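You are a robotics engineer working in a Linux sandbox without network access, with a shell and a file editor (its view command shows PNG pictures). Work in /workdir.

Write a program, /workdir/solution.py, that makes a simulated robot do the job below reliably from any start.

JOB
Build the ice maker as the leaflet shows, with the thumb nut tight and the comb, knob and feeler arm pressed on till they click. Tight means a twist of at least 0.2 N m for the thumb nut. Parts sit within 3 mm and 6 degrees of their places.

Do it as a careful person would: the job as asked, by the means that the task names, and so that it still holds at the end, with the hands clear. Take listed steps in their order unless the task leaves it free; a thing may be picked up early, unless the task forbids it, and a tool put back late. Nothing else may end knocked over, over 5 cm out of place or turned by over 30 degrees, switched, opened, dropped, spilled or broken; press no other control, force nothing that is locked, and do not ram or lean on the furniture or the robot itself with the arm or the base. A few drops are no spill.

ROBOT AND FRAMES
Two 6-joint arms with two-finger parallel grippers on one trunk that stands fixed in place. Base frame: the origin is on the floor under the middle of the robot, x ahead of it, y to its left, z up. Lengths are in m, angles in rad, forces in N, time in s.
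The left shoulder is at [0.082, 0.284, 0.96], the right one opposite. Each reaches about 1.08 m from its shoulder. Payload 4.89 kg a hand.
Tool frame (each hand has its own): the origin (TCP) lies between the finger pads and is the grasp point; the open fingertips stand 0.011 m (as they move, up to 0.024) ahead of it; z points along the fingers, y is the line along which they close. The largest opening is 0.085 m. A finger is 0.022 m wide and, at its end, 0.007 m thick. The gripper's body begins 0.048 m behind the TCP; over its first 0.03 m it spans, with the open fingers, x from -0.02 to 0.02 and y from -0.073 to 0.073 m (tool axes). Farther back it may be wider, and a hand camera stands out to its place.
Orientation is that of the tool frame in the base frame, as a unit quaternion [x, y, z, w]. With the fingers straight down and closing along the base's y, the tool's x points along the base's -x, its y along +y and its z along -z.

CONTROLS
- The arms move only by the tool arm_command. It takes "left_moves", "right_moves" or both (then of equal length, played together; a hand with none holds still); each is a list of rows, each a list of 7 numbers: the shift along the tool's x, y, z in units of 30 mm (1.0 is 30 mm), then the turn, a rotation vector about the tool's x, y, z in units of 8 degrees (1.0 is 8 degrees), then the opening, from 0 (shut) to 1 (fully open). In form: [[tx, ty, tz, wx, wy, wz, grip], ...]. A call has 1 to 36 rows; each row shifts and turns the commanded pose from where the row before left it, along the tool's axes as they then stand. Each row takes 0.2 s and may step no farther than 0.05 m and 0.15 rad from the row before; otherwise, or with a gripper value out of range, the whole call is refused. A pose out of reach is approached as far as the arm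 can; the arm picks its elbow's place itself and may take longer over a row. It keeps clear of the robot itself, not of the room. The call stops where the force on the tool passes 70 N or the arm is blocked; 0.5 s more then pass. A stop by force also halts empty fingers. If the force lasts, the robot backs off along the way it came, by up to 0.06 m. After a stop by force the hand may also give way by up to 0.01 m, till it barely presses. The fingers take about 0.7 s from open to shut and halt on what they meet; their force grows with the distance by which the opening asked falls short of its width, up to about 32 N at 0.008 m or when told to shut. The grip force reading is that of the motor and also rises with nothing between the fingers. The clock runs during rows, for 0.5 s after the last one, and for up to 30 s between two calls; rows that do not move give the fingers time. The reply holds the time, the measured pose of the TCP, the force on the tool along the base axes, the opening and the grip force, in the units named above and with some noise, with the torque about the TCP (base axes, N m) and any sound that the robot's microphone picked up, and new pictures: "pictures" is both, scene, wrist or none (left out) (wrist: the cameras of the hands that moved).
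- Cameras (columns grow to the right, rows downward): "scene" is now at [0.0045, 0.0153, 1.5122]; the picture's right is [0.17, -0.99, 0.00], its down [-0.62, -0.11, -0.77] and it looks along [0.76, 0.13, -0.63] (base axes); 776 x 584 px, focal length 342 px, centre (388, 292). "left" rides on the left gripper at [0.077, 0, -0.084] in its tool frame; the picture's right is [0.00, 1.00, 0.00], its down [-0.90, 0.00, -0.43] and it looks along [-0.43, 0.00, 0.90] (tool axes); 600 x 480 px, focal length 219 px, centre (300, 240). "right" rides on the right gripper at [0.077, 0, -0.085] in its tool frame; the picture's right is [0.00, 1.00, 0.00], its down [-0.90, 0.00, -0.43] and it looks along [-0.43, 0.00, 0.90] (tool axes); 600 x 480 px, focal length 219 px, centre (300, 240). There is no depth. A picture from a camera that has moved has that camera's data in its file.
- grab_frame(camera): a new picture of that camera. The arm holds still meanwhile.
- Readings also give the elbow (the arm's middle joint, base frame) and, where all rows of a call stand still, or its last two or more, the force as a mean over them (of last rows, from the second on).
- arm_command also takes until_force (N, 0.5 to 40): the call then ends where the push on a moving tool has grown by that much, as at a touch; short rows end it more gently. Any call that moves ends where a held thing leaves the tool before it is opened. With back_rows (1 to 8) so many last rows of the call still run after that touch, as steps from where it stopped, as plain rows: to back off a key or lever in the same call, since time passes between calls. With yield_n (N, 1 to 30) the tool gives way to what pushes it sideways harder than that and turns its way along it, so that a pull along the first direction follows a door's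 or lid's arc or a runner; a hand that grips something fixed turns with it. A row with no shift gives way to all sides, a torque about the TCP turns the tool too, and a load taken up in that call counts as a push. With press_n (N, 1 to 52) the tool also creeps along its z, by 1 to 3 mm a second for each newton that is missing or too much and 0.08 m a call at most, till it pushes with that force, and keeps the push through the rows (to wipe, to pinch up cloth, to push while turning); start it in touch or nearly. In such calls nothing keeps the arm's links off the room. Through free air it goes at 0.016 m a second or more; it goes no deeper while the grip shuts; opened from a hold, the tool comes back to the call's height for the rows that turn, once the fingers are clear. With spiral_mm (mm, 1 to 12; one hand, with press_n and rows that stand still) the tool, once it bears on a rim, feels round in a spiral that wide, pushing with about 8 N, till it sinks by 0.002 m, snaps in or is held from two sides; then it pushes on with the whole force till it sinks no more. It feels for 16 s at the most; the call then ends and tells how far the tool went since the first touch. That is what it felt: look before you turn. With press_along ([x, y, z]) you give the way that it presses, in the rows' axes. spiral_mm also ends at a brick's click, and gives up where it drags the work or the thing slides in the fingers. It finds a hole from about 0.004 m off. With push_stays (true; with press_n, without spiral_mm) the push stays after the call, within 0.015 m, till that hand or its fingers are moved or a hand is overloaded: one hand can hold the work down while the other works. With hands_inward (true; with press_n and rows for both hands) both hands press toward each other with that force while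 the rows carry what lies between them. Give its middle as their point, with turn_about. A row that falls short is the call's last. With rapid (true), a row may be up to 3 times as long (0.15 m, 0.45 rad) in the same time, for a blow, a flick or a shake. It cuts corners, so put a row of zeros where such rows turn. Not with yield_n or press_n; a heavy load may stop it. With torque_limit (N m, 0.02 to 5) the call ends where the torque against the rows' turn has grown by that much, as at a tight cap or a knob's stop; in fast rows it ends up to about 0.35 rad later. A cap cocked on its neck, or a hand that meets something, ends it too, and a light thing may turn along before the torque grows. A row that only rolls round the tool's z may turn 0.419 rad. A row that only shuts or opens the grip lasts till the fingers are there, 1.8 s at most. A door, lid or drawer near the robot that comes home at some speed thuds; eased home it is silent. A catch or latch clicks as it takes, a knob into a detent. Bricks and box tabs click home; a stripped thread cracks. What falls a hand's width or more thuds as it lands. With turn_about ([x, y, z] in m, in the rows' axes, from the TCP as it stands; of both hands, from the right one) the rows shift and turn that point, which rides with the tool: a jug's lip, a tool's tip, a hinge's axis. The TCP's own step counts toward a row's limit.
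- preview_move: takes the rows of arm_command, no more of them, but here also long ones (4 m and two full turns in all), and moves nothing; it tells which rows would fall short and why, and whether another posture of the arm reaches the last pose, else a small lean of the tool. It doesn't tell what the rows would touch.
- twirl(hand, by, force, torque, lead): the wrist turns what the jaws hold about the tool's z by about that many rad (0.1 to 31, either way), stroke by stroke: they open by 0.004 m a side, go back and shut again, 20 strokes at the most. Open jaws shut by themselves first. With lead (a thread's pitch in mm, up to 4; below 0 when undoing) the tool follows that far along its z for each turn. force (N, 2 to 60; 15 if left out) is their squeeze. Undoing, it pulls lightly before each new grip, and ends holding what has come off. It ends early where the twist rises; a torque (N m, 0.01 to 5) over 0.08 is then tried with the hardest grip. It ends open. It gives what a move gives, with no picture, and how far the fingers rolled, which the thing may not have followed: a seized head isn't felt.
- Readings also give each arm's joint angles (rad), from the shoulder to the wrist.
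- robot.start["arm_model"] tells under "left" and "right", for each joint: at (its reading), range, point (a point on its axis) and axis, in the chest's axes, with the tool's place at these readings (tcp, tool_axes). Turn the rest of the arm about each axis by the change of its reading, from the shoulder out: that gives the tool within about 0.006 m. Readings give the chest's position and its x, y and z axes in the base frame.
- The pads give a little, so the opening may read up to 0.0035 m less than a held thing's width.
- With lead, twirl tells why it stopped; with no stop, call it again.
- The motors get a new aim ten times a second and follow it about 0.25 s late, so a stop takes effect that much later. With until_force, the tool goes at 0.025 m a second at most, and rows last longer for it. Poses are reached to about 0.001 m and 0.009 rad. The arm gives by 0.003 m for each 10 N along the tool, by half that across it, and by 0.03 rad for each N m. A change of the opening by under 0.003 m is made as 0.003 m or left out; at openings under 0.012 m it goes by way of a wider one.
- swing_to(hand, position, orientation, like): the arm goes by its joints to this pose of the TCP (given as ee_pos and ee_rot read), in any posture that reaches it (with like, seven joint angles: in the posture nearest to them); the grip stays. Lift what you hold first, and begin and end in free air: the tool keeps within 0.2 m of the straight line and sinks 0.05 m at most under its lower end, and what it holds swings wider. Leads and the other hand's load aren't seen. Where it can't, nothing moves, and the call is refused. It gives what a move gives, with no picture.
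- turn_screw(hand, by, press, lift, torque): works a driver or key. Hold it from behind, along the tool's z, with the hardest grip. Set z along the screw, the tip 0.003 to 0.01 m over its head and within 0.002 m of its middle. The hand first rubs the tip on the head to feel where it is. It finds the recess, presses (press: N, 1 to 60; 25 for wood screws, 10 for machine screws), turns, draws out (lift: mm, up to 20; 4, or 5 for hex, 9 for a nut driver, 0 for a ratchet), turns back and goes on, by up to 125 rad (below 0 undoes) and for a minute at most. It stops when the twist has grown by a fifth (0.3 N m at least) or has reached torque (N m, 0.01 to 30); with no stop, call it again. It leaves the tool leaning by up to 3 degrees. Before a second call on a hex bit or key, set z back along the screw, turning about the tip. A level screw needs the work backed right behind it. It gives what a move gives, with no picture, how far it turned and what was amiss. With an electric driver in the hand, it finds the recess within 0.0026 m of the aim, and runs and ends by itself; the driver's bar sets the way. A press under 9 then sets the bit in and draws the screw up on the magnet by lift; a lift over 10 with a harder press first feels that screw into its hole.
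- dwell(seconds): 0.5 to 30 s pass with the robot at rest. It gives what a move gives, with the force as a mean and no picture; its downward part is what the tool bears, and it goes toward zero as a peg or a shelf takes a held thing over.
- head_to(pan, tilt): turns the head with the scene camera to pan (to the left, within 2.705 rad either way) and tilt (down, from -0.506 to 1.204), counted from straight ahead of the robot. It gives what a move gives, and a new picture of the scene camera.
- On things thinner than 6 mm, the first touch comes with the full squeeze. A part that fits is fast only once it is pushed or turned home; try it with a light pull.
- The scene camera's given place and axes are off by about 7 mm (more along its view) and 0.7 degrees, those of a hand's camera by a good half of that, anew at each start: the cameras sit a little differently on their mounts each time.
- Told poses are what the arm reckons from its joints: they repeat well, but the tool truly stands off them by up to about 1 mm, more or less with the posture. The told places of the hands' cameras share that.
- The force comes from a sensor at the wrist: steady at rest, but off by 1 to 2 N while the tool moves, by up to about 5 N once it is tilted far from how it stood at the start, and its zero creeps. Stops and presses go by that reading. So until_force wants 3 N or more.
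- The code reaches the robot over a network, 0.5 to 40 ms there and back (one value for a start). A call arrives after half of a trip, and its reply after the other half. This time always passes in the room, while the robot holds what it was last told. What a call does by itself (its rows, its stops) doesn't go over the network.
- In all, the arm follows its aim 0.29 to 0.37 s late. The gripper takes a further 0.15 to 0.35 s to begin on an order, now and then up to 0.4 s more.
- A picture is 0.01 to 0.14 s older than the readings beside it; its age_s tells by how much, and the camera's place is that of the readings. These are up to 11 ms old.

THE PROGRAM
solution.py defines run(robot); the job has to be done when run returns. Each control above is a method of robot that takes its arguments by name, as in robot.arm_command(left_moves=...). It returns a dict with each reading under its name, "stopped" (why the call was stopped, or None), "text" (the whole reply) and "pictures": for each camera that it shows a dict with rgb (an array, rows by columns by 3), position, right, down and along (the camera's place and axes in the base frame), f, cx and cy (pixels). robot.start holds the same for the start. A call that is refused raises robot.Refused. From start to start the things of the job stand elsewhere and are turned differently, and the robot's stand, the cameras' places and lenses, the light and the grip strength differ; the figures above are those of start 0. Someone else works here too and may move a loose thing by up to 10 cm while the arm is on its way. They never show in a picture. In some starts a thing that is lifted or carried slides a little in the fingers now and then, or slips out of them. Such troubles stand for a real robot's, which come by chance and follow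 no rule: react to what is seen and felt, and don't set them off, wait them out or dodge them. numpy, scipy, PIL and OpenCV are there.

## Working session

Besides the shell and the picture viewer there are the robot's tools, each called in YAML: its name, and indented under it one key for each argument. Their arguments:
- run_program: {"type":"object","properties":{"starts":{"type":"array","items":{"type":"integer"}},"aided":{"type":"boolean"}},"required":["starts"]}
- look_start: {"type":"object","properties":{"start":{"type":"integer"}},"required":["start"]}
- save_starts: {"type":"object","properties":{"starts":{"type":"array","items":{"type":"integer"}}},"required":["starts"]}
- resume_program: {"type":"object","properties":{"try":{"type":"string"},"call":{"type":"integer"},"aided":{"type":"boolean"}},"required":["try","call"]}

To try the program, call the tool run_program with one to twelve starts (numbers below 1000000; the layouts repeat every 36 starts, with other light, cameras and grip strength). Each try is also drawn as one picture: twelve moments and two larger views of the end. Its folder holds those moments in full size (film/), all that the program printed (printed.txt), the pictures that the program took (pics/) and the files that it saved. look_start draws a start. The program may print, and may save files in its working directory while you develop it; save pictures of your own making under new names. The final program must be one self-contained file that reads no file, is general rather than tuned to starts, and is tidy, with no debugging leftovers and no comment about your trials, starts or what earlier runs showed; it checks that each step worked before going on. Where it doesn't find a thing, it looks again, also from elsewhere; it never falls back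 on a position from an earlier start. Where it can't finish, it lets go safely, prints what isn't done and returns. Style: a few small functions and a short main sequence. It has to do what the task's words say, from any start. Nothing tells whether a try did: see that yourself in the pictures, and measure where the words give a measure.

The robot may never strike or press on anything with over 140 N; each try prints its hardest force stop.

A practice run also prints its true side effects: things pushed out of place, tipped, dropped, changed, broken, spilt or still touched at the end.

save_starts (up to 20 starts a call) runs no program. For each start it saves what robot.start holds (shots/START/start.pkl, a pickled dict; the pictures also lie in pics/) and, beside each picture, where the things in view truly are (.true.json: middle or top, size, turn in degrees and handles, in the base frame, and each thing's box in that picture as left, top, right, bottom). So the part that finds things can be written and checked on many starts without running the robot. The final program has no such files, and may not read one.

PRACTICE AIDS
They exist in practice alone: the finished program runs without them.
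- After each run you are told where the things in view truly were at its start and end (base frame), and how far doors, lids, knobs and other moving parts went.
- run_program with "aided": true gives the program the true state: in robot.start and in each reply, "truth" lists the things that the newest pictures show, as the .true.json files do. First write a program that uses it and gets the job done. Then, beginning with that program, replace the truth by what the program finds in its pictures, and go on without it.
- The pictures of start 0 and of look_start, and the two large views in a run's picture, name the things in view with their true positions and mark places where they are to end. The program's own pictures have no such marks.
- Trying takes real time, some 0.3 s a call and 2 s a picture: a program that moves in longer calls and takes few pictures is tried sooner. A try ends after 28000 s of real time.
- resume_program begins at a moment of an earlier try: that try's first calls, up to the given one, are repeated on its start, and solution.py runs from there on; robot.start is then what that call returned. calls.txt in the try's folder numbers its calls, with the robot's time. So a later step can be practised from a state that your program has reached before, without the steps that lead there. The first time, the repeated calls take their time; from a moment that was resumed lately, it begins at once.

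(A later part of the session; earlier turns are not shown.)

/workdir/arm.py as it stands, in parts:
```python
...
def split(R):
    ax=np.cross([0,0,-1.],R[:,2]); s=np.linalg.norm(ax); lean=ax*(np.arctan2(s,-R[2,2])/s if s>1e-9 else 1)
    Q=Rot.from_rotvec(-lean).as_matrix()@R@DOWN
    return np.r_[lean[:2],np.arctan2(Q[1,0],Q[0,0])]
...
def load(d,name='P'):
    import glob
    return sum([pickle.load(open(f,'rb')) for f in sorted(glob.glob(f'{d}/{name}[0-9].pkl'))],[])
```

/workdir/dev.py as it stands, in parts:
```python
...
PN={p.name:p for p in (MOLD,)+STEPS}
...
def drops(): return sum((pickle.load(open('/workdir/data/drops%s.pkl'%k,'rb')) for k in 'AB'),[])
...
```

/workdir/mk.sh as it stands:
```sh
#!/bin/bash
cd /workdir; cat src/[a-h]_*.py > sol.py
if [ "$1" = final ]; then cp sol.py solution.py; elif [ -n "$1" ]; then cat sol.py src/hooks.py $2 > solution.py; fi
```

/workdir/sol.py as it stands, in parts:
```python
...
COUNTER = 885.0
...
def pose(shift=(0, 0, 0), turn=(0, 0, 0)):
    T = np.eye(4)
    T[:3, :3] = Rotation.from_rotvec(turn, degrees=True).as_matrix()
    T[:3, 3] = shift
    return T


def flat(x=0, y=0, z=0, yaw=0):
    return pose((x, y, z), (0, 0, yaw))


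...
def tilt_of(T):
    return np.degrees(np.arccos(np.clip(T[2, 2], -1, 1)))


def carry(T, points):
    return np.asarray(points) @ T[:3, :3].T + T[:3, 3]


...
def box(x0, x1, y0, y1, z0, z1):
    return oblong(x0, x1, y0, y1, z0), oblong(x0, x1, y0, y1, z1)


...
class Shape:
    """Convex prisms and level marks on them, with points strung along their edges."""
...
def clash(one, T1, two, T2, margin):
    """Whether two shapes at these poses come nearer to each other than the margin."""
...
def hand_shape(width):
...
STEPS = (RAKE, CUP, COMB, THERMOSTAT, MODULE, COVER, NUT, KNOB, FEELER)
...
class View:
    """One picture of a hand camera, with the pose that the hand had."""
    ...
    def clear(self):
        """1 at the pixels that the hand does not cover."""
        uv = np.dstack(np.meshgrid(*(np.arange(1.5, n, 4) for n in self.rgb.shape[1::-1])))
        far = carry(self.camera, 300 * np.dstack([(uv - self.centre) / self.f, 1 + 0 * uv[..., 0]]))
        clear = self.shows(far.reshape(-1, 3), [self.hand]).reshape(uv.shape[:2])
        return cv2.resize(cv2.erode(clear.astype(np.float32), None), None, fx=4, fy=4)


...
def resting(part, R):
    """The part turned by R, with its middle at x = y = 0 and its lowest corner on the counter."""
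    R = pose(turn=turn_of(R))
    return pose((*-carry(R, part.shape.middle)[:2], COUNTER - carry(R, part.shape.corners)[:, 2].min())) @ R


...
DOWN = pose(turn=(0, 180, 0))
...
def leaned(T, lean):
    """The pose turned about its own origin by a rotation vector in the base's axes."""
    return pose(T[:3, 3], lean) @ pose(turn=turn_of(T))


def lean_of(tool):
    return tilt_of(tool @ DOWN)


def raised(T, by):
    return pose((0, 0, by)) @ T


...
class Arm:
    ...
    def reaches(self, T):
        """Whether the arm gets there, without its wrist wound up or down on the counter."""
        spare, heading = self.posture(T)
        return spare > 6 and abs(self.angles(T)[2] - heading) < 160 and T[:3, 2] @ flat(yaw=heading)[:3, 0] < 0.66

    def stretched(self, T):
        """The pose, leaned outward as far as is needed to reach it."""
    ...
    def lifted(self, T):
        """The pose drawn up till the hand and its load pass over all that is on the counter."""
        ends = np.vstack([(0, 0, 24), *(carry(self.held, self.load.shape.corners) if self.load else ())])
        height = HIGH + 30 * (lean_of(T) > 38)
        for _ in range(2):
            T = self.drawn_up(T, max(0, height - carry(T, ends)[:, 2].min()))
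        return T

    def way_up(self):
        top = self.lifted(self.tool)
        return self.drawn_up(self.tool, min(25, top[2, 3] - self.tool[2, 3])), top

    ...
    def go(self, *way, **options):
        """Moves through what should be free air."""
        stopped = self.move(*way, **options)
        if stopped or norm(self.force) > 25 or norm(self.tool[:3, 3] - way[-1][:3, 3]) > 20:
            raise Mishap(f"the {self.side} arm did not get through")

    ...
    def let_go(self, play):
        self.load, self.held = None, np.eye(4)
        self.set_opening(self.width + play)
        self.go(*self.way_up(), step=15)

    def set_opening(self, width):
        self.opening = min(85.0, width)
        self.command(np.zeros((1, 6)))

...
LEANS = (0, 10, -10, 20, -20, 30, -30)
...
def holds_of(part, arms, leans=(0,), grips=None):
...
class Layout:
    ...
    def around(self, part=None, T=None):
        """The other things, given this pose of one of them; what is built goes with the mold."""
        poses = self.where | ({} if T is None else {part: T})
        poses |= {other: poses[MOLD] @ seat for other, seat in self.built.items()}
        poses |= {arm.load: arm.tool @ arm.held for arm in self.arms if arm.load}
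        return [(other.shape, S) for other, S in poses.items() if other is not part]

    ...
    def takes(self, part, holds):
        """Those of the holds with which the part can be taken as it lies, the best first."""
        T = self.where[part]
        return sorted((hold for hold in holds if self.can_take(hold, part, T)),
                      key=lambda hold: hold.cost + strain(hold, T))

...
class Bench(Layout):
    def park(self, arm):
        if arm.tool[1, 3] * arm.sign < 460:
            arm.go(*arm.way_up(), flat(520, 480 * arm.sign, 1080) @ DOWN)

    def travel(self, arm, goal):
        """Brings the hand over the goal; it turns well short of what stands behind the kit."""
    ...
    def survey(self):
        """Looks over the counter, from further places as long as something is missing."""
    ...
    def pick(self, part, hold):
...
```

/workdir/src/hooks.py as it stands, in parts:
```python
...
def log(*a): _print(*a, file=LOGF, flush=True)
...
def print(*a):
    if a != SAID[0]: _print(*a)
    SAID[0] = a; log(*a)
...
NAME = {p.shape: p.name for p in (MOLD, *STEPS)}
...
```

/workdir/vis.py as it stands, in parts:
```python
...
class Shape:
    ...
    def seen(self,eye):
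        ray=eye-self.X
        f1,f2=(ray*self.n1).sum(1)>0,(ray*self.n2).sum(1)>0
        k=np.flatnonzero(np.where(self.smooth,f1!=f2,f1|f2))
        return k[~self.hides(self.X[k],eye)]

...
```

```bash
cd /workdir && cp -r src src_old4 && cat ed.py && cat > x4.py <<'E'
# practice harness: lets each part fall onto the counter and records pictures of it
import zlib
def look_round(self, x, y, height, extra=()):
    arm, views = min(self.arms, key=lambda arm: -y * arm.sign), []
    arm.opening = 85
    for yaw in (0, 60, -60):
        tool = flat(x, y, COUNTER + height, yaw) @ pose((height / 4, 0, 0)) @ DOWN
        tool = pose((min(0, self.back - 65 - tool[0, 3]), 0, 0)) @ tool
        while any(clash(hand_shape(85), tool, *thing, 15) for thing in [*self.around(), *extra]):
            tool = raised(tool, 10)
        tool = arm.stretched(tool)
        self.travel(arm, tool); arm.go(tool)
        views.append(arm.look())
    return views
def truth_of(part):
    t=LAST[0].get('truth'); t=t['things'] if isinstance(t,dict) else t or []
    return next((x for x in t if x['name'].endswith(part.name)),None)
def run(robot):
    b=Bench([Arm(robot,s) for s in ('left','right')]); b.survey(); rng=np.random.default_rng(zlib.crc32(robot.start['pictures']['left']['rgb'].tobytes()))
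    out=[]; extra=[]
    for part in [STEPS[i] for i in rng.permutation(9)]:
        try:
            for _ in range(2):
                holds=b.takes(part,holds_of(part,b.arms)) or b.takes(part,holds_of(part,b.arms,LEANS))
                try: b.pick(part,holds[0]); break
                except Moved: pass
            arm=holds[0].arm
            if not arm.load: continue
            arm.go(*arm.way_up())
            for _ in range(50):
                a=rng.uniform(0,2*np.pi); G=leaned(arm.tool,rng.uniform(0,45)*np.array([np.cos(a),np.sin(a),0]))
                G=pose((min(0,b.back-120-G[0,3]),0,0))@G; G=arm.lifted(G)
                if arm.reaches(G) and lean_of(G)<50: break
            else: G=arm.tool
            arm.go(G); T=arm.tool@arm.held; arm.load,arm.held=None,np.eye(4); arm.set_opening(arm.width+8)
            near=carry(T,part.shape.middle); n0=NV[0]; seen=[]
            _look=Arm.look
            def look(self):
                v=_look(self); seen.append(truth_of(part)); return v
            Arm.look=look
            try:
                look_round(b,*near[:2],150); t=next((t for t in seen[::-1] if t),None)
                if t is None: log('LOST',part.name); continue
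                c=np.array(t['centre'])*1e3; top=t['foot_top_z'][1]*1e3
                if c[2]<870 or abs(c[1])>640: log('GONE',part.name,c); continue
                r=max(t['size'])*500; blob=(Shape([box(-r,r,-r,r,0,top-COUNTER)],gap=6),flat(c[0],c[1],COUNTER))
                extra.append(blob)
                look_round(b,*(c[:2]+rng.normal(0,5,2)),65,extra)
            finally: Arm.look=_look
            out.append(dict(part=part.name,views=n0,truth=seen,near=T,others=[(NAME[s],S) for s,S in b.around(part)]))
            pickle.dump(out,open('drops.pkl','wb')); log('DROP',part.name,near.round(),c,t['tilt'])
        except (Mishap,IndexError) as e:
            log('SKIP',part.name,e)
            for arm in b.arms:
                with suppress(Mishap): arm.let_go(10)
    for a in b.arms: b.park(a)
E
./mk.sh dev x4.py && python -c "import solution"; rm -f log.txt
```

```text
def sub(fn,a,b):
    fn='/workdir/src/'+fn; s=open(fn).read(); assert s.count(a)==1,(fn,a,s.count(a)); open(fn,'w').write(s.replace(a,b))
def cut(fn,a,b,new):
    fn='/workdir/src/'+fn; s=open(fn).read(); i=s.index(a); j=s.index(b,i) if b else len(s); open(fn,'w').write(s[:i]+new+s[j:])
```

run_program:
  starts: [1,2]
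  aided: true

```text
start 1: the program ran to its end; ended at 496 s after 256 calls; force stops 0; side effects: im cup on the floor; im module on the floor; picture: runs/028_start1/film.png
truly, at the start (base frame, m): ejector rake middle [0.716, 0.147, 0.9], turned -51.0 degrees; fill cup middle [0.833, 0.13, 0.908], turned -26.0 degrees; mold thermostat middle [0.803, 0.245, 0.893], turned -174.0 degrees; drive module middle [0.809, -0.301, 0.91], turned -135.0 degrees; head cover middle [0.857, -0.446, 0.905], turned -111.0 degrees; stripper comb middle [0.934, 0.179, 0.893], turned 77.0 degrees; thumb nut middle [0.924, -0.303, 0.893], turned 63.0 degrees; size knob middle [0.746, 0.013, 0.892], turned 99.0 degrees; feeler arm middle [0.754, -0.137, 0.894], turned 109.0 degrees
truly, at the end (base frame, m): ejector rake middle [0.699, 0.201, 0.891], turned -60.0 degrees; fill cup middle [0.256, 0.476, 0.019], turned 57.0 degrees; mold thermostat middle [0.963, 0.294, 0.893], turned -63.0 degrees; drive module middle [0.522, -0.338, 0.025], turned -7.0 degrees; head cover middle [0.832, -0.482, 0.905], turned 40.0 degrees; stripper comb middle [0.922, 0.161, 0.893], turned 67.0 degrees; size knob middle [0.791, 0.056, 0.892], turned 159.0 degrees; feeler arm middle [0.765, -0.143, 0.893], turned 75.0 degrees
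truly, parts that move: sandwich press switch turns from -7 (shut) to 7 (open) degrees: -7 at the start, -7 to -7 on the way, -7 at the end; sandwich press plate turns from 0 (shut) to 100 (open) degrees: -0 at the start, -0 to -0 on the way, -0 at the end; relay drawer slides from 0 (shut) to 110 (open) mm: 0 at the start, 0 to 0 on the way, 0 at the end; door switch drawer slides from 0 (shut) to 110 (open) mm: 0 at the start, 0 to 0 on the way, 0 at the end; union drawer slides from 0 (shut) to 110 (open) mm: 0 at the start, 0 to 0 on the way, 0 at the end; overload drawer slides from 0 (shut) to 110 (open) mm: -0 at the start, -0 to -0 on the way, -0 at the end; o-ring drawer slides from 0 (shut) to 110 (open) mm: 0 at the start, 0 to 0 on the way, 0 at the end; hinge cam drawer slides from 0 (shut) to 110 (open) mm: 0 at the start, 0 to 0 on the way, 0 at the end

start 2: the program ran to its end; ended at 493 s after 250 calls; force stops 0; side effects: none; picture: runs/028_start2/film.png
truly, at the start (base frame, m): ejector rake middle [0.702, 0.383, 0.9], turned 73.0 degrees; fill cup middle [0.837, 0.34, 0.908], turned -156.0 degrees; mold thermostat middle [0.847, 0.266, 0.893], turned 68.0 degrees; drive module middle [0.802, -0.127, 0.91], turned 71.0 degrees; head cover middle [0.833, -0.272, 0.905], turned -93.0 degrees; stripper comb middle [0.744, 0.253, 0.893], turned 8.0 degrees; thumb nut middle [0.885, -0.155, 0.893], turned -64.0 degrees; size knob middle [0.69, -0.039, 0.892], turned 54.0 degrees; feeler arm middle [0.688, 0.137, 0.894], turned 129.0 degrees; ice mold middle [0.824, 0.07, 0.926], turned -90.0 degrees
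truly, at the end (base frame, m): ejector rake middle [0.744, 0.404, 0.891], turned 66.0 degrees; fill cup middle [0.732, 0.303, 0.907], turned -92.0 degrees; mold thermostat middle [0.763, 0.227, 0.893], turned -98.0 degrees; drive module middle [0.827, -0.19, 0.91], turned 70.0 degrees; head cover middle [0.842, -0.27, 0.905], turned -116.0 degrees; stripper comb middle [0.745, 0.188, 0.901], turned 10.0 degrees; thumb nut middle [0.983, -0.104, 0.897], turned 151.0 degrees; size knob middle [0.998, -0.235, 0.896], turned 115.0 degrees; feeler arm middle [0.707, 0.15, 0.894], turned 128.0 degrees; bread roll middle [0.92, 0.51, 0.908]
truly, parts that move: sandwich press switch turns from -7 (shut) to 7 (open) degrees: -7 at the start, -7 to -7 on the way, -7 at the end; relay drawer slides from 0 (shut) to 110 (open) mm: 0 at the start, 0 to 0 on the way, 0 at the end; door switch drawer slides from 0 (shut) to 110 (open) mm: 0 at the start, 0 to 0 on the way, 0 at the end; union drawer slides from 0 (shut) to 110 (open) mm: 0 at the start, 0 to 0 on the way, 0 at the end; overload drawer slides from 0 (shut) to 110 (open) mm: -0 at the start, -0 to -0 on the way, -0 at the end
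```

```bash
cd /workdir && for s in 1 2; do grep -E "DROP|LOST|GONE|SKIP" runs/028_start$s/log.txt | cut -c1-170; echo; done; ls -la runs/028_start1
```

```text
DROP feeler arm [ 753. -138. 1004.] [ 765. -143.  893.] 90
DROP ejector rake [ 713.  155. 1085.] [699. 201. 891.] 90
GONE drive module [ 522. -338.   25.]
DROP size knob [750.  11. 993.] [791.  56. 892.] 180
GONE fill cup [256. 476.  19.]
DROP stripper comb [874. 178. 995.] [922. 161. 893.] 180
DROP head cover [ 859. -446. 1008.] [ 832. -482.  905.] 180
DROP thermostat [804. 246. 998.] [963. 294. 893.] 90
LOST thumb nut

DROP feeler arm [ 692.  135. 1030.] [707. 151. 894.] 0
SKIP thumb nut the thumb nut has slipped out of the fingers
SKIP drive module the drive module is not where it was
DROP stripper comb [ 742.  244. 1004.] [746. 192. 901.] 174
DROP size knob [697. -45. 997.] [ 998. -235.  896.] 87
DROP fill cup [ 806.  339. 1011.] [731. 303. 907.] 90
DROP head cover [ 818. -271. 1013.] [ 842. -270.  905.] 0
DROP thermostat [814. 264. 998.] [763. 227. 893.] 90
DROP ejector rake [ 704.  386. 1036.] [744. 404. 891.] 90

total 32312
drwxr-xr-x  4 agent agent     4096 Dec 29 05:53 .
drwxr-xr-x 88 agent agent     4096 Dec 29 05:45 ..
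-rw-r--r--  1 agent agent     5997 Jan  1  1970 calls.txt
-rw-r--r--  1 agent agent     8838 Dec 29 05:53 drops.pkl
drwxr-xr-x  2 agent agent     4096 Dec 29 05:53 film
-rw-r--r--  1 agent agent  1497233 Jan  1  1970 film.png
-rw-r--r--  1 agent agent    32465 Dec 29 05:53 log.txt
drwxr-xr-x  2 agent agent     4096 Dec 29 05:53 pics
-rw-r--r--  1 agent agent        0 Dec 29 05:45 printed.txt
-rw-r--r--  1 agent agent    23930 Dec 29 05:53 sight.pkl
-rw-r--r--  1 agent agent    70567 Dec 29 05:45 solution.py
-rw-r--r--  1 agent agent      848 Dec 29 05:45 state.pkl
-rw-r--r--  1 agent agent 26595574 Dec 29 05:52 views0.pkl
-rw-r--r--  1 agent agent  4801194 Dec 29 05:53 views1.pkl
```

```bash
cd /workdir && sed -i 's/rng.uniform(0,45)/rng.uniform(0,25)/' x4.py && ./mk.sh dev x4.py && python -c "import solution"; rm -f log.txt
```

```text
(no output)
```

run_program:
  starts: [3,4,5,6,7,8,10,11,12,13]
  aided: true

```text
start 3: the program ran to its end; ended at 518 s after 265 calls; force stops 0; side effects: im cup on the floor; picture: runs/029_start3/film.png
truly, at the start (base frame, m): ejector rake middle [0.719, 0.363, 0.9], turned -87.0 degrees; fill cup middle [0.72, 0.211, 0.908], turned -45.0 degrees; mold thermostat middle [0.88, 0.27, 0.893], turned 141.0 degrees; drive module middle [0.849, -0.172, 0.91], turned -63.0 degrees; head cover middle [0.875, -0.275, 0.905], turned -61.0 degrees; stripper comb middle [0.791, 0.441, 0.893], turned -99.0 degrees; thumb nut middle [0.874, -0.097, 0.893], turned -71.0 degrees; size knob middle [0.777, -0.157, 0.892], turned -8.0 degrees; feeler arm middle [0.778, -0.023, 0.894], turned 89.0 degrees
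truly, at the end (base frame, m): ejector rake middle [0.728, 0.427, 0.891], turned -85.0 degrees; mold thermostat middle [0.843, 0.451, 0.893], turned -154.0 degrees; drive module middle [0.84, -0.233, 0.905], turned -1.0 degrees; head cover middle [0.853, -0.293, 0.905], turned -78.0 degrees; stripper comb middle [0.859, 0.422, 0.9], turned -95.0 degrees; thumb nut middle [1.053, -0.293, 0.893], turned -50.0 degrees; size knob middle [0.772, -0.186, 0.896], turned -140.0 degrees; feeler arm middle [0.778, -0.018, 0.894], turned 89.0 degrees
truly, parts that move: sandwich press switch turns from -7 (shut) to 7 (open) degrees: -7 at the start, -7 to -7 on the way, -7 at the end; relay drawer slides from 0 (shut) to 110 (open) mm: 0 at the start, 0 to 0 on the way, 0 at the end; door switch drawer slides from 0 (shut) to 110 (open) mm: 0 at the start, 0 to 0 on the way, 0 at the end; union drawer slides from 0 (shut) to 110 (open) mm: 0 at the start, 0 to 0 on the way, 0 at the end; overload drawer slides from 0 (shut) to 110 (open) mm: -0 at the start, -0 to -0 on the way, -0 at the end; o-ring drawer slides from 0 (shut) to 110 (open) mm: 0 at the start, 0 to 0 on the way, 0 at the end

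start 4: the program ran to its end; ended at 441 s after 231 calls; force stops 0; side effects: none; picture: runs/029_start4/film.png
truly, at the start (base frame, m): ejector rake middle [0.667, 0.265, 0.9], turned 105.0 degrees; fill cup middle [0.894, 0.243, 0.908], turned 45.0 degrees; mold thermostat middle [0.833, 0.276, 0.893], turned 53.0 degrees; drive module middle [0.807, -0.201, 0.91], turned 128.0 degrees; head cover middle [0.839, -0.329, 0.905], turned -74.0 degrees; stripper comb middle [0.704, 0.424, 0.893], turned 13.0 degrees; thumb nut middle [0.675, -0.162, 0.893], turned 159.0 degrees; size knob middle [0.687, -0.06, 0.892], turned -59.0 degrees; feeler arm middle [0.665, 0.076, 0.894], turned -56.0 degrees
truly, at the end (base frame, m): 
truly, parts that move: sandwich press switch turns from -7 (shut) to 7 (open) degrees: -7 at the start, -7 to -7 on the way, -7 at the end; relay drawer slides from 0 (shut) to 110 (open) mm: 0 at the start, 0 to 0 on the way, 0 at the end; door switch drawer slides from 0 (shut) to 110 (open) mm: 0 at the start, 0 to 0 on the way, 0 at the end; union drawer slides from 0 (shut) to 110 (open) mm: 0 at the start, 0 to 0 on the way, 0 at the end; overload drawer slides from 0 (shut) to 110 (open) mm: -0 at the start, -0 to -0 on the way, -0 at the end; sandwich press plate turns from 0 (shut) to 100 (open) degrees: -0 at the start, -0 to -0 on the way, -0 at the end

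start 5: the program ran to its end; ended at 493 s after 248 calls; force stops 0; side effects: im nut on the floor; picture: runs/029_start5/film.png
truly, at the start (base frame, m): ejector rake middle [0.714, 0.387, 0.9], turned -97.0 degrees; fill cup middle [0.761, 0.245, 0.908], turned -93.0 degrees; mold thermostat middle [0.81, 0.335, 0.893], turned 124.0 degrees; drive module middle [0.736, -0.155, 0.91], turned -177.0 degrees; head cover middle [0.788, -0.314, 0.905], turned -69.0 degrees; stripper comb middle [0.827, 0.529, 0.893], turned -87.0 degrees; thumb nut middle [0.715, -0.055, 0.893], turned 12.0 degrees; size knob middle [0.906, -0.111, 0.892], turned 179.0 degrees; feeler arm middle [0.856, -0.167, 0.894], turned 172.0 degrees
truly, at the end (base frame, m): ejector rake middle [0.696, 0.394, 0.891], turned -94.0 degrees; fill cup middle [0.861, 0.303, 0.9], turned 51.0 degrees; drive module middle [0.682, -0.2, 0.91], turned 177.0 degrees; head cover middle [0.823, -0.384, 0.905], turned 120.0 degrees; stripper comb middle [0.734, 0.537, 0.893], turned -84.0 degrees; thumb nut middle [0.454, -0.064, 0.008], turned -143.0 degrees; size knob middle [0.682, -0.034, 0.896], turned 49.0 degrees; feeler arm middle [0.855, -0.166, 0.894], turned 171.0 degrees; bread roll middle [0.92, 0.51, 0.908]
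truly, parts that move: sandwich press switch turns from -7 (shut) to 7 (open) degrees: -7 at the start, -7 to -7 on the way, -7 at the end; relay drawer slides from 0 (shut) to 110 (open) mm: 0 at the start, 0 to 0 on the way, 0 at the end; door switch drawer slides from 0 (shut) to 110 (open) mm: 0 at the start, 0 to 0 on the way, 0 at the end; union drawer slides from 0 (shut) to 110 (open) mm: 0 at the start, 0 to 0 on the way, 0 at the end; overload drawer slides from 0 (shut) to 110 (open) mm: -0 at the start, -0 to -0 on the way, -0 at the end; sandwich press plate turns from 0 (shut) to 100 (open) degrees: -0 at the start, -0 to -0 on the way, -0 at the end

start 6: the program ran to its end; ended at 550 s after 282 calls; force stops 0; side effects: none; picture: runs/029_start6/film.png
truly, at the start (base frame, m): ejector rake middle [0.704, 0.19, 0.9], turned -97.0 degrees; fill cup middle [0.801, 0.114, 0.908], turned 72.0 degrees; mold thermostat middle [0.896, 0.089, 0.893], turned 3.0 degrees; drive module middle [0.764, -0.294, 0.91], turned -37.0 degrees; head cover middle [0.69, -0.391, 0.905], turned -107.0 degrees; stripper comb middle [0.813, 0.299, 0.893], turned -113.0 degrees; thumb nut middle [0.69, 0.049, 0.893], turned 141.0 degrees; size knob middle [0.685, -0.249, 0.892], turned -74.0 degrees; feeler arm middle [0.68, -0.105, 0.894], turned -102.0 degrees
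truly, at the end (base frame, m): ejector rake middle [0.702, 0.189, 0.9], turned -98.0 degrees; fill cup middle [0.852, 0.113, 0.904], turned 102.0 degrees; mold thermostat middle [0.787, 0.212, 0.893], turned 11.0 degrees; drive module middle [0.995, -0.336, 0.907], turned 69.0 degrees; head cover middle [0.698, -0.4, 0.905], turned -140.0 degrees; stripper comb middle [0.776, 0.344, 0.893], turned -65.0 degrees; thumb nut middle [0.775, 0.235, 0.896], turned 175.0 degrees; size knob middle [0.77, -0.112, 0.892], turned 38.0 degrees; feeler arm middle [0.599, -0.105, 0.888], turned -11.0 degrees; sandwich press switch middle [0.879, 0.65, 0.913], turned to -7.0 degrees (shut -7.0, open 7.0)
truly, parts that move: sandwich press switch turns from -7 (shut) to 7 (open) degrees: -7 at the start, -7 to -7 on the way, -7 at the end; sandwich press plate turns from 0 (shut) to 100 (open) degrees: -0 at the start, -0 to -0 on the way, -0 at the end; relay drawer slides from 0 (shut) to 110 (open) mm: 0 at the start, 0 to 0 on the way, 0 at the end; door switch drawer slides from 0 (shut) to 110 (open) mm: 0 at the start, 0 to 0 on the way, 0 at the end; union drawer slides from 0 (shut) to 110 (open) mm: 0 at the start, 0 to 0 on the way, 0 at the end

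start 7: the program ran to its end; ended at 527 s after 272 calls; force stops 0; side effects: im knob on the floor; picture: runs/029_start7/film.png
truly, at the start (base frame, m): ejector rake middle [0.685, 0.138, 0.9], turned -84.0 degrees; fill cup middle [0.868, 0.12, 0.908], turned -166.0 degrees; mold thermostat middle [0.788, 0.034, 0.893], turned 44.0 degrees; drive module middle [0.811, -0.357, 0.91], turned 112.0 degrees; head cover middle [0.858, -0.498, 0.905], turned -99.0 degrees; stripper comb middle [0.796, 0.303, 0.893], turned -72.0 degrees; thumb nut middle [0.888, -0.306, 0.893], turned -87.0 degrees; size knob middle [0.709, -0.367, 0.892], turned 108.0 degrees; feeler arm middle [0.715, -0.081, 0.894], turned 76.0 degrees; ice mold middle [0.824, -0.129, 0.926], turned -90.0 degrees
truly, at the end (base frame, m): ejector rake middle [0.686, 0.138, 0.9], turned -83.0 degrees; fill cup middle [0.98, 0.112, 0.905], turned -130.0 degrees; mold thermostat middle [0.736, -0.142, 0.893], turned -30.0 degrees; drive module middle [0.836, -0.319, 0.905], turned 163.0 degrees; head cover middle [0.796, -0.489, 0.905], turned -117.0 degrees; stripper comb middle [0.746, 0.283, 0.893], turned -69.0 degrees; thumb nut middle [0.877, -0.348, 0.896], turned -12.0 degrees; size knob middle [0.438, 0.178, 0.007], turned -176.0 degrees; feeler arm middle [0.677, -0.046, 0.894], turned 124.0 degrees; sandwich press switch middle [0.879, 0.6, 0.913], turned to -7.0 degrees (shut -7.0, open 7.0)
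truly, parts that move: sandwich press switch turns from -7 (shut) to 7 (open) degrees: -7 at the start, -7 to -7 on the way, -7 at the end; sandwich press plate turns from 0 (shut) to 100 (open) degrees: -0 at the start, -0 to -0 on the way, -0 at the end; relay drawer slides from 0 (shut) to 110 (open) mm: 0 at the start, 0 to 0 on the way, 0 at the end; door switch drawer slides from 0 (shut) to 110 (open) mm: 0 at the start, 0 to 0 on the way, 0 at the end; union drawer slides from 0 (shut) to 110 (open) mm: 0 at the start, 0 to 0 on the way, 0 at the end

start 8: the program ran to its end; ended at 577 s after 301 calls; force stops 0; side effects: none; picture: runs/029_start8/film.png
truly, at the start (base frame, m): ejector rake middle [0.672, 0.21, 0.9], turned 131.0 degrees; fill cup middle [0.85, 0.38, 0.908], turned 168.0 degrees; mold thermostat middle [0.903, 0.294, 0.893], turned -95.0 degrees; drive module middle [0.795, -0.14, 0.91], turned -6.0 degrees; head cover middle [0.8, -0.274, 0.905], turned -86.0 degrees; stripper comb middle [0.729, 0.529, 0.893], turned 123.0 degrees; thumb nut middle [0.709, 0.064, 0.893], turned -124.0 degrees; size knob middle [0.692, 0.0, 0.892], turned 39.0 degrees; feeler arm middle [0.675, -0.106, 0.894], turned 40.0 degrees
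truly, at the end (base frame, m): ejector rake middle [0.701, 0.222, 0.895], turned 124.0 degrees; fill cup middle [0.768, 0.444, 0.908], turned 146.0 degrees; drive module middle [0.833, -0.231, 0.91], turned -71.0 degrees; head cover middle [0.805, -0.292, 0.912], turned -62.0 degrees; stripper comb middle [0.719, 0.527, 0.893], turned 126.0 degrees; thumb nut middle [0.69, -0.049, 0.897], turned -180.0 degrees; size knob middle [0.726, 0.035, 0.896], turned 101.0 degrees; feeler arm middle [0.768, -0.04, 0.915], turned 63.0 degrees; bread roll middle [0.92, 0.51, 0.908]
truly, parts that move: sandwich press switch turns from -7 (shut) to 7 (open) degrees: -7 at the start, -7 to -7 on the way, -7 at the end; relay drawer slides from 0 (shut) to 110 (open) mm: 0 at the start, 0 to 0 on the way, 0 at the end; door switch drawer slides from 0 (shut) to 110 (open) mm: 0 at the start, 0 to 0 on the way, 0 at the end; union drawer slides from 0 (shut) to 110 (open) mm: 0 at the start, 0 to 0 on the way, 0 at the end; overload drawer slides from 0 (shut) to 110 (open) mm: -0 at the start, -0 to -0 on the way, -0 at the end; sandwich press plate turns from 0 (shut) to 100 (open) degrees: -0 at the start, -0 to -0 on the way, -0 at the end

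start 10: the program ran to its end; ended at 540 s after 293 calls; force stops 0; side effects: none; picture: runs/029_start10/film.png
truly, at the start (base frame, m): ejector rake middle [0.668, 0.387, 0.9], turned -105.0 degrees; fill cup middle [0.691, 0.147, 0.908], turned 167.0 degrees; mold thermostat middle [0.686, 0.254, 0.893], turned 177.0 degrees; drive module middle [0.835, -0.127, 0.91], turned 23.0 degrees; head cover middle [0.755, -0.243, 0.905], turned -90.0 degrees; stripper comb middle [0.846, 0.339, 0.893], turned 133.0 degrees; thumb nut middle [0.706, -0.167, 0.893], turned -83.0 degrees; size knob middle [0.752, -0.123, 0.892], turned -12.0 degrees; feeler arm middle [0.696, -0.009, 0.894], turned -93.0 degrees
truly, at the end (base frame, m): ejector rake middle [0.665, 0.377, 0.9], turned -111.0 degrees; fill cup middle [0.644, 0.197, 0.904], turned -106.0 degrees; mold thermostat middle [0.665, 0.25, 0.893], turned 138.0 degrees; drive module middle [0.815, -0.105, 0.907], turned -72.0 degrees; head cover middle [0.764, -0.25, 0.905], turned -111.0 degrees; stripper comb middle [0.812, 0.337, 0.893], turned 142.0 degrees; thumb nut middle [0.782, -0.213, 0.897], turned -21.0 degrees; size knob middle [0.674, -0.123, 0.892], turned -25.0 degrees; feeler arm middle [0.684, 0.0, 0.894], turned -39.0 degrees; bread roll middle [0.92, 0.51, 0.908]
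truly, parts that move: sandwich press switch turns from -7 (shut) to 7 (open) degrees: -7 at the start, -7 to -7 on the way, -7 at the end; relay drawer slides from 0 (shut) to 110 (open) mm: 0 at the start, 0 to 0 on the way, 0 at the end; door switch drawer slides from 0 (shut) to 110 (open) mm: 0 at the start, 0 to 0 on the way, 0 at the end; union drawer slides from 0 (shut) to 110 (open) mm: 0 at the start, 0 to 0 on the way, 0 at the end; overload drawer slides from 0 (shut) to 110 (open) mm: -0 at the start, -0 to -0 on the way, -0 at the end

start 11: the program ran to its end; ended at 557 s after 285 calls; force stops 0; side effects: none; picture: runs/029_start11/film.png
truly, at the start (base frame, m): ejector rake middle [0.674, 0.254, 0.9], turned -72.0 degrees; fill cup middle [0.888, 0.176, 0.908], turned 1.0 degrees; mold thermostat middle [0.7, 0.073, 0.893], turned -34.0 degrees; drive module middle [0.931, -0.273, 0.91], turned -56.0 degrees; head cover middle [0.789, -0.389, 0.905], turned -72.0 degrees; stripper comb middle [0.802, 0.23, 0.893], turned 101.0 degrees; thumb nut middle [0.837, -0.229, 0.893], turned 145.0 degrees; size knob middle [0.71, 0.017, 0.892], turned -142.0 degrees; feeler arm middle [0.662, -0.011, 0.894], turned -92.0 degrees; ice mold middle [0.824, -0.03, 0.926], turned -90.0 degrees
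truly, at the end (base frame, m): ejector rake middle [0.728, 0.234, 0.891], turned -96.0 degrees; fill cup middle [0.779, 0.174, 0.905], turned -64.0 degrees; mold thermostat middle [0.606, -0.138, 0.893], turned -170.0 degrees; drive module middle [1.077, -0.25, 0.907], turned 91.0 degrees; head cover middle [0.813, -0.399, 0.912], turned -129.0 degrees; stripper comb middle [0.838, 0.241, 0.893], turned 99.0 degrees; thumb nut middle [0.707, -0.429, 0.896], turned 67.0 degrees; size knob middle [0.718, 0.03, 0.892], turned -133.0 degrees; feeler arm middle [0.645, -0.014, 0.893], turned -70.0 degrees; bread roll middle [0.92, 0.41, 0.908]
truly, parts that move: sandwich press switch turns from -7 (shut) to 7 (open) degrees: -7 at the start, -7 to -7 on the way, -7 at the end; relay drawer slides from 0 (shut) to 110 (open) mm: 0 at the start, 0 to 0 on the way, 0 at the end; door switch drawer slides from 0 (shut) to 110 (open) mm: 0 at the start, 0 to 0 on the way, 0 at the end; union drawer slides from 0 (shut) to 110 (open) mm: 0 at the start, 0 to 0 on the way, 0 at the end

start 12: the program ran to its end; ended at 471 s after 246 calls; force stops 0; side effects: none; picture: runs/029_start12/film.png
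truly, at the start (base frame, m): ejector rake middle [0.684, 0.348, 0.9], turned -111.0 degrees; fill cup middle [0.688, 0.136, 0.908], turned -161.0 degrees; mold thermostat middle [0.861, 0.277, 0.893], turned -54.0 degrees; drive module middle [0.856, -0.158, 0.91], turned -93.0 degrees; head cover middle [0.756, -0.242, 0.905], turned -61.0 degrees; stripper comb middle [0.786, 0.484, 0.893], turned -98.0 degrees; thumb nut middle [0.921, -0.022, 0.893], turned 94.0 degrees; size knob middle [0.755, -0.131, 0.892], turned 99.0 degrees; feeler arm middle [0.69, -0.009, 0.894], turned 58.0 degrees; ice mold middle [0.824, 0.07, 0.926], turned -90.0 degrees
truly, at the end (base frame, m): ejector rake middle [0.67, 0.364, 0.891], turned -100.0 degrees; fill cup middle [0.759, 0.118, 0.908], turned -153.0 degrees; mold thermostat middle [0.82, 0.253, 0.893], turned -163.0 degrees; drive module middle [0.983, -0.325, 0.905], turned -70.0 degrees; head cover middle [0.75, -0.177, 0.913], turned -4.0 degrees; stripper comb middle [0.761, 0.467, 0.9], turned -135.0 degrees; thumb nut middle [0.921, -0.022, 0.893], turned 94.0 degrees; feeler arm middle [0.682, 0.017, 0.892], turned -11.0 degrees; bread roll middle [0.92, 0.51, 0.908]
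truly, parts that move: sandwich press switch turns from -7 (shut) to 7 (open) degrees: -7 at the start, -7 to -7 on the way, -7 at the end; relay drawer slides from 0 (shut) to 110 (open) mm: 0 at the start, 0 to 0 on the way, 0 at the end; door switch drawer slides from 0 (shut) to 110 (open) mm: 0 at the start, 0 to 0 on the way, 0 at the end; union drawer slides from 0 (shut) to 110 (open) mm: 0 at the start, 0 to 0 on the way, 0 at the end; overload drawer slides from 0 (shut) to 110 (open) mm: -0 at the start, -0 to -0 on the way, -0 at the end; o-ring drawer slides from 0 (shut) to 110 (open) mm: 0 at the start, 0 to 0 on the way, 0 at the end; sandwich press plate turns from 0 (shut) to 100 (open) degrees: -0 at the start, -0 to -0 on the way, -0 at the end

start 13: the program ran to its end; ended at 549 s after 280 calls; force stops 0; side effects: im arm on the floor; picture: runs/029_start13/film.png
truly, at the start (base frame, m): ejector rake middle [0.67, 0.268, 0.9], turned -122.0 degrees; fill cup middle [0.717, 0.117, 0.908], turned -173.0 degrees; mold thermostat middle [0.907, 0.149, 0.893], turned -105.0 degrees; drive module middle [0.681, -0.19, 0.91], turned 95.0 degrees; head cover middle [0.709, -0.397, 0.905], turned -121.0 degrees; stripper comb middle [0.818, 0.222, 0.893], turned 170.0 degrees; thumb nut middle [0.799, -0.194, 0.893], turned -33.0 degrees; size knob middle [0.818, -0.239, 0.892], turned 80.0 degrees; feeler arm middle [0.688, -0.005, 0.894], turned -110.0 degrees; ice mold middle [0.824, -0.029, 0.926], turned -90.0 degrees
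truly, at the end (base frame, m): ejector rake middle [0.704, 0.259, 0.891], turned -117.0 degrees; fill cup middle [0.746, -0.011, 0.9], turned 169.0 degrees; mold thermostat middle [0.744, 0.158, 0.893], turned -141.0 degrees; drive module middle [0.683, -0.182, 0.905], turned 71.0 degrees; head cover middle [0.693, -0.408, 0.905], turned -136.0 degrees; stripper comb middle [0.812, 0.276, 0.893], turned 160.0 degrees; size knob middle [0.768, -0.376, 0.892], turned 65.0 degrees; bread roll middle [0.92, 0.41, 0.908]
truly, parts that move: sandwich press switch turns from -7 (shut) to 7 (open) degrees: -7 at the start, -7 to -7 on the way, -7 at the end; relay drawer slides from 0 (shut) to 110 (open) mm: 0 at the start, 0 to 0 on the way, 0 at the end; door switch drawer slides from 0 (shut) to 110 (open) mm: 0 at the start, 0 to 0 on the way, 0 at the end; union drawer slides from 0 (shut) to 110 (open) mm: 0 at the start, 0 to 0 on the way, 0 at the end
```

```bash
cd /workdir && cat > t.py <<'E'
from dev import *
import collections
rows=collections.defaultdict(list); n=0
for run in sorted(glob.glob('runs/02[89]_start*')):
    D=pickle.load(open(run+'/drops.pkl','rb'))
    for d in D:
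        t=[t for t in d['truth'] if t][-1]; c=np.array(t['centre'])*1e3; near=carry(d['near'],PN[d['part']].shape.middle)
        rows[d['part']].append('%d°/%d'%(t['tilt'],norm((c-near)[:2]))); n+=1
for k,v in rows.items(): print(k.ljust(14),*v)
print(n)
E
python t.py; grep -hE "LOST|GONE|SKIP" runs/02[89]_start*/log.txt | cut -c1-100 | sort | uniq -c
```

```text
feeler arm     90°/13 0°/21 0°/10 90°/16 178°/29 0°/5 91°/81 0°/56 17°/103
ejector rake   90°/48 90°/43 0°/8 90°/53 90°/16 90°/33 90°/60 90°/24 90°/19 0°/1 0°/1 71°/27
size knob      180°/60 87°/356 0°/75 0°/18 180°/58 0°/151 90°/28 87°/148 180°/154 87°/32
stripper comb  180°/50 174°/52 0°/14 0°/19 90°/33 180°/51 90°/75 180°/71 180°/48 180°/51 0°/14
head cover     180°/45 0°/24 0°/19 90°/20 160°/65 0°/15 0°/15 180°/79 0°/13 0°/18 90°/8
thermostat     90°/165 90°/62 90°/16 90°/224 90°/21 90°/74 90°/179 90°/165 90°/127 90°/177 90°/134
fill cup       90°/83 75°/68 75°/41 57°/139 90°/226 57°/108 90°/46 75°/171 0°/70
thumb nut      90°/61 49°/219 90°/303 0°/269 50°/114 49°/208 47°/83 90°/113
drive module   90°/26 90°/257 90°/230 90°/10 90°/55 90°/52 0°/68 90°/241 90°/45 0°/94
91
      1 GONE drive module [ 522. -338.   25.]
      1 GONE feeler arm [-125.  333.    8.]
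      1 GONE fill cup [-680.  293.   15.]
      1 GONE fill cup [256. 476.  19.]
      1 GONE size knob [438. 178.   7.]
      1 GONE thumb nut [454. -64.   8.]
      1 LOST head cover
      1 LOST size knob
      1 LOST stripper comb
      1 LOST thermostat
      1 LOST thumb nut
      1 SKIP drive module the drive module is not where it was
      1 SKIP feeler arm list index out of range
      1 SKIP feeler arm the feeler arm has slipped out of the fingers
      1 SKIP fill cup the fill cup is not where it was
      1 SKIP thumb nut list index out of range
      1 SKIP thumb nut the thumb nut has slipped out of the fingers
```

```bash
cd /workdir && cat >> dev.py <<'E'
def falls():
    out=[]
    for run in sorted(glob.glob('/workdir/runs/02[89]_start*')):
        for d in pickle.load(open(run+'/drops.pkl','rb')):
            d['run']=run.split('/')[-1]; d['t']=[t for t in d['truth'] if t][-1]; d['c']=np.array(d['t']['centre'])*1e3; d['P']=PN[d['part']]
            d['others']=[(PN[k].shape,T) for k,T in d['others']]; out.append(d)
    return out
_RAW={}
def fall_views(d):
    if d['run'] not in _RAW:
        _RAW.clear(); L=[]
        for fn in sorted(glob.glob(f"/workdir/runs/{d['run']}/views*.pkl")):
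            f=open(fn,'rb')
            while True:
                try: L.append(pickle.load(f))
                except EOFError: break
        _RAW[d['run']]=L
    V=[]
    for p,tcp,m,w in _RAW[d['run']][d['views']:d['views']+6]:
        p=dict(p); p['rgb']=cv2.imdecode(p['rgb'],1); V.append(View(p,tcp,m,w))
    return V[:3],V[3:]
E
cat > n1.py <<'E'
from dev import *
@cache
def rests_of(part):
    shape=part.shape
    grid=np.stack(np.meshgrid(*(np.arange(a+.5,b,1.5) for a,b in zip(shape.corners.min(0),shape.corners.max(0)))),-1).reshape(-1,3)
    centre=grid[shape.holds(grid)].mean(0)
    faces=ConvexHull(shape.corners).equations
    feet=centre-faces[:,:3]*(faces[:,:3]@centre+faces[:,3])[:,None]
    rests={}
    for down in faces[(feet@faces[:,:3].T+faces[:,3]).max(1)<0.5,:3]:
        tilt=np.degrees(np.arccos(np.clip(-down[2],-1,1))); side=np.degrees(np.arctan2(-down[0],-down[1]))%(part.period or 1e-9)*(1<tilt<179)
        rests.setdefault((round(tilt/10),round(side/20)),resting(part,pose(turn=(tilt,0,0))@flat(yaw=side)))
    return list(rests.values())
if __name__=='__main__':
    for p in STEPS: print(p.name,[(round(tilt_of(R)),R[2,:2].round(1).tolist(),round(carry(R,p.shape.middle)[2]-COUNTER)) for R in rests_of(p)])
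E
python n1.py
```

```text
ejector rake [(0, [0.0, 0.0], 15), (90, [1.0, 0.0], 92), (90, [-0.0, -1.0], 6), (180, [0.0, 0.0], 15), (90, [0.0, 1.0], 6)]
fill cup [(71, [-0.7, 0.6], 19), (71, [-0.7, -0.6], 19), (90, [-0.6, -0.8], 20), (90, [1.0, 0.0], 22), (90, [-0.0, -1.0], 19), (90, [0.0, 1.0], 19), (90, [-0.6, 0.8], 20), (180, [0.0, 0.0], 23), (58, [-0.8, -0.0], 16), (0, [0.0, 0.0], 23)]
stripper comb [(39, [-0.0, -0.6], 5), (90, [-1.0, -0.0], 75), (180, [0.0, 0.0], 8), (90, [0.0, 1.0], 15), (90, [1.0, 0.0], 75), (0, [0.0, 0.0], 8)]
thermostat [(180, [0.0, 0.0], 12), (90, [1.0, 0.3], 8), (90, [0.3, 1.0], 8), (90, [0.1, 1.0], 8), (90, [0.8, 0.6], 8), (90, [0.6, 0.8], 8), (90, [0.8, -0.6], 8), (90, [1.0, -0.1], 8), (90, [0.1, -1.0], 8), (90, [0.6, -0.8], 8), (90, [0.5, -0.9], 8), (0, [0.0, 0.0], 12)]
drive module [(135, [-0.7, -0.0], 23), (135, [0.7, 0.0], 17), (152, [-0.4, -0.2], 23), (152, [0.4, -0.2], 19), (153, [-0.0, -0.5], 18), (134, [-0.5, 0.6], 28), (134, [0.5, 0.6], 24), (90, [-1.0, -0.0], 22), (90, [0.0, 1.0], 20), (0, [0.0, 0.0], 25), (43, [0.7, 0.0], 28), (90, [-0.0, -1.0], 20), (90, [0.9, -0.5], 21), (90, [1.0, 0.0], 22), (126, [0.8, 0.0], 17)]
head cover [(90, [0.0, 1.0], 52), (90, [1.0, 0.0], 27), (0, [0.0, 0.0], 20), (90, [-1.0, -0.0], 27), (90, [-0.0, -1.0], 52), (180, [0.0, 0.0], 20)]
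thumb nut [(90, [0.0, 1.0], 12), (180, [0.0, 0.0], 8), (40, [0.0, 0.6], 10), (0, [0.0, 0.0], 8)]
size knob [(90, [0.0, 1.0], 11), (130, [0.0, 0.8], 12), (0, [0.0, 0.0], 7), (180, [0.0, 0.0], 7)]
feeler arm [(90, [0.0, 1.0], 8), (90, [1.0, 0.0], 74), (90, [-1.0, -0.0], 74), (178, [0.0, 0.0], 6), (0, [0.0, 0.0], 9), (90, [-0.0, -1.0], 8)]
```

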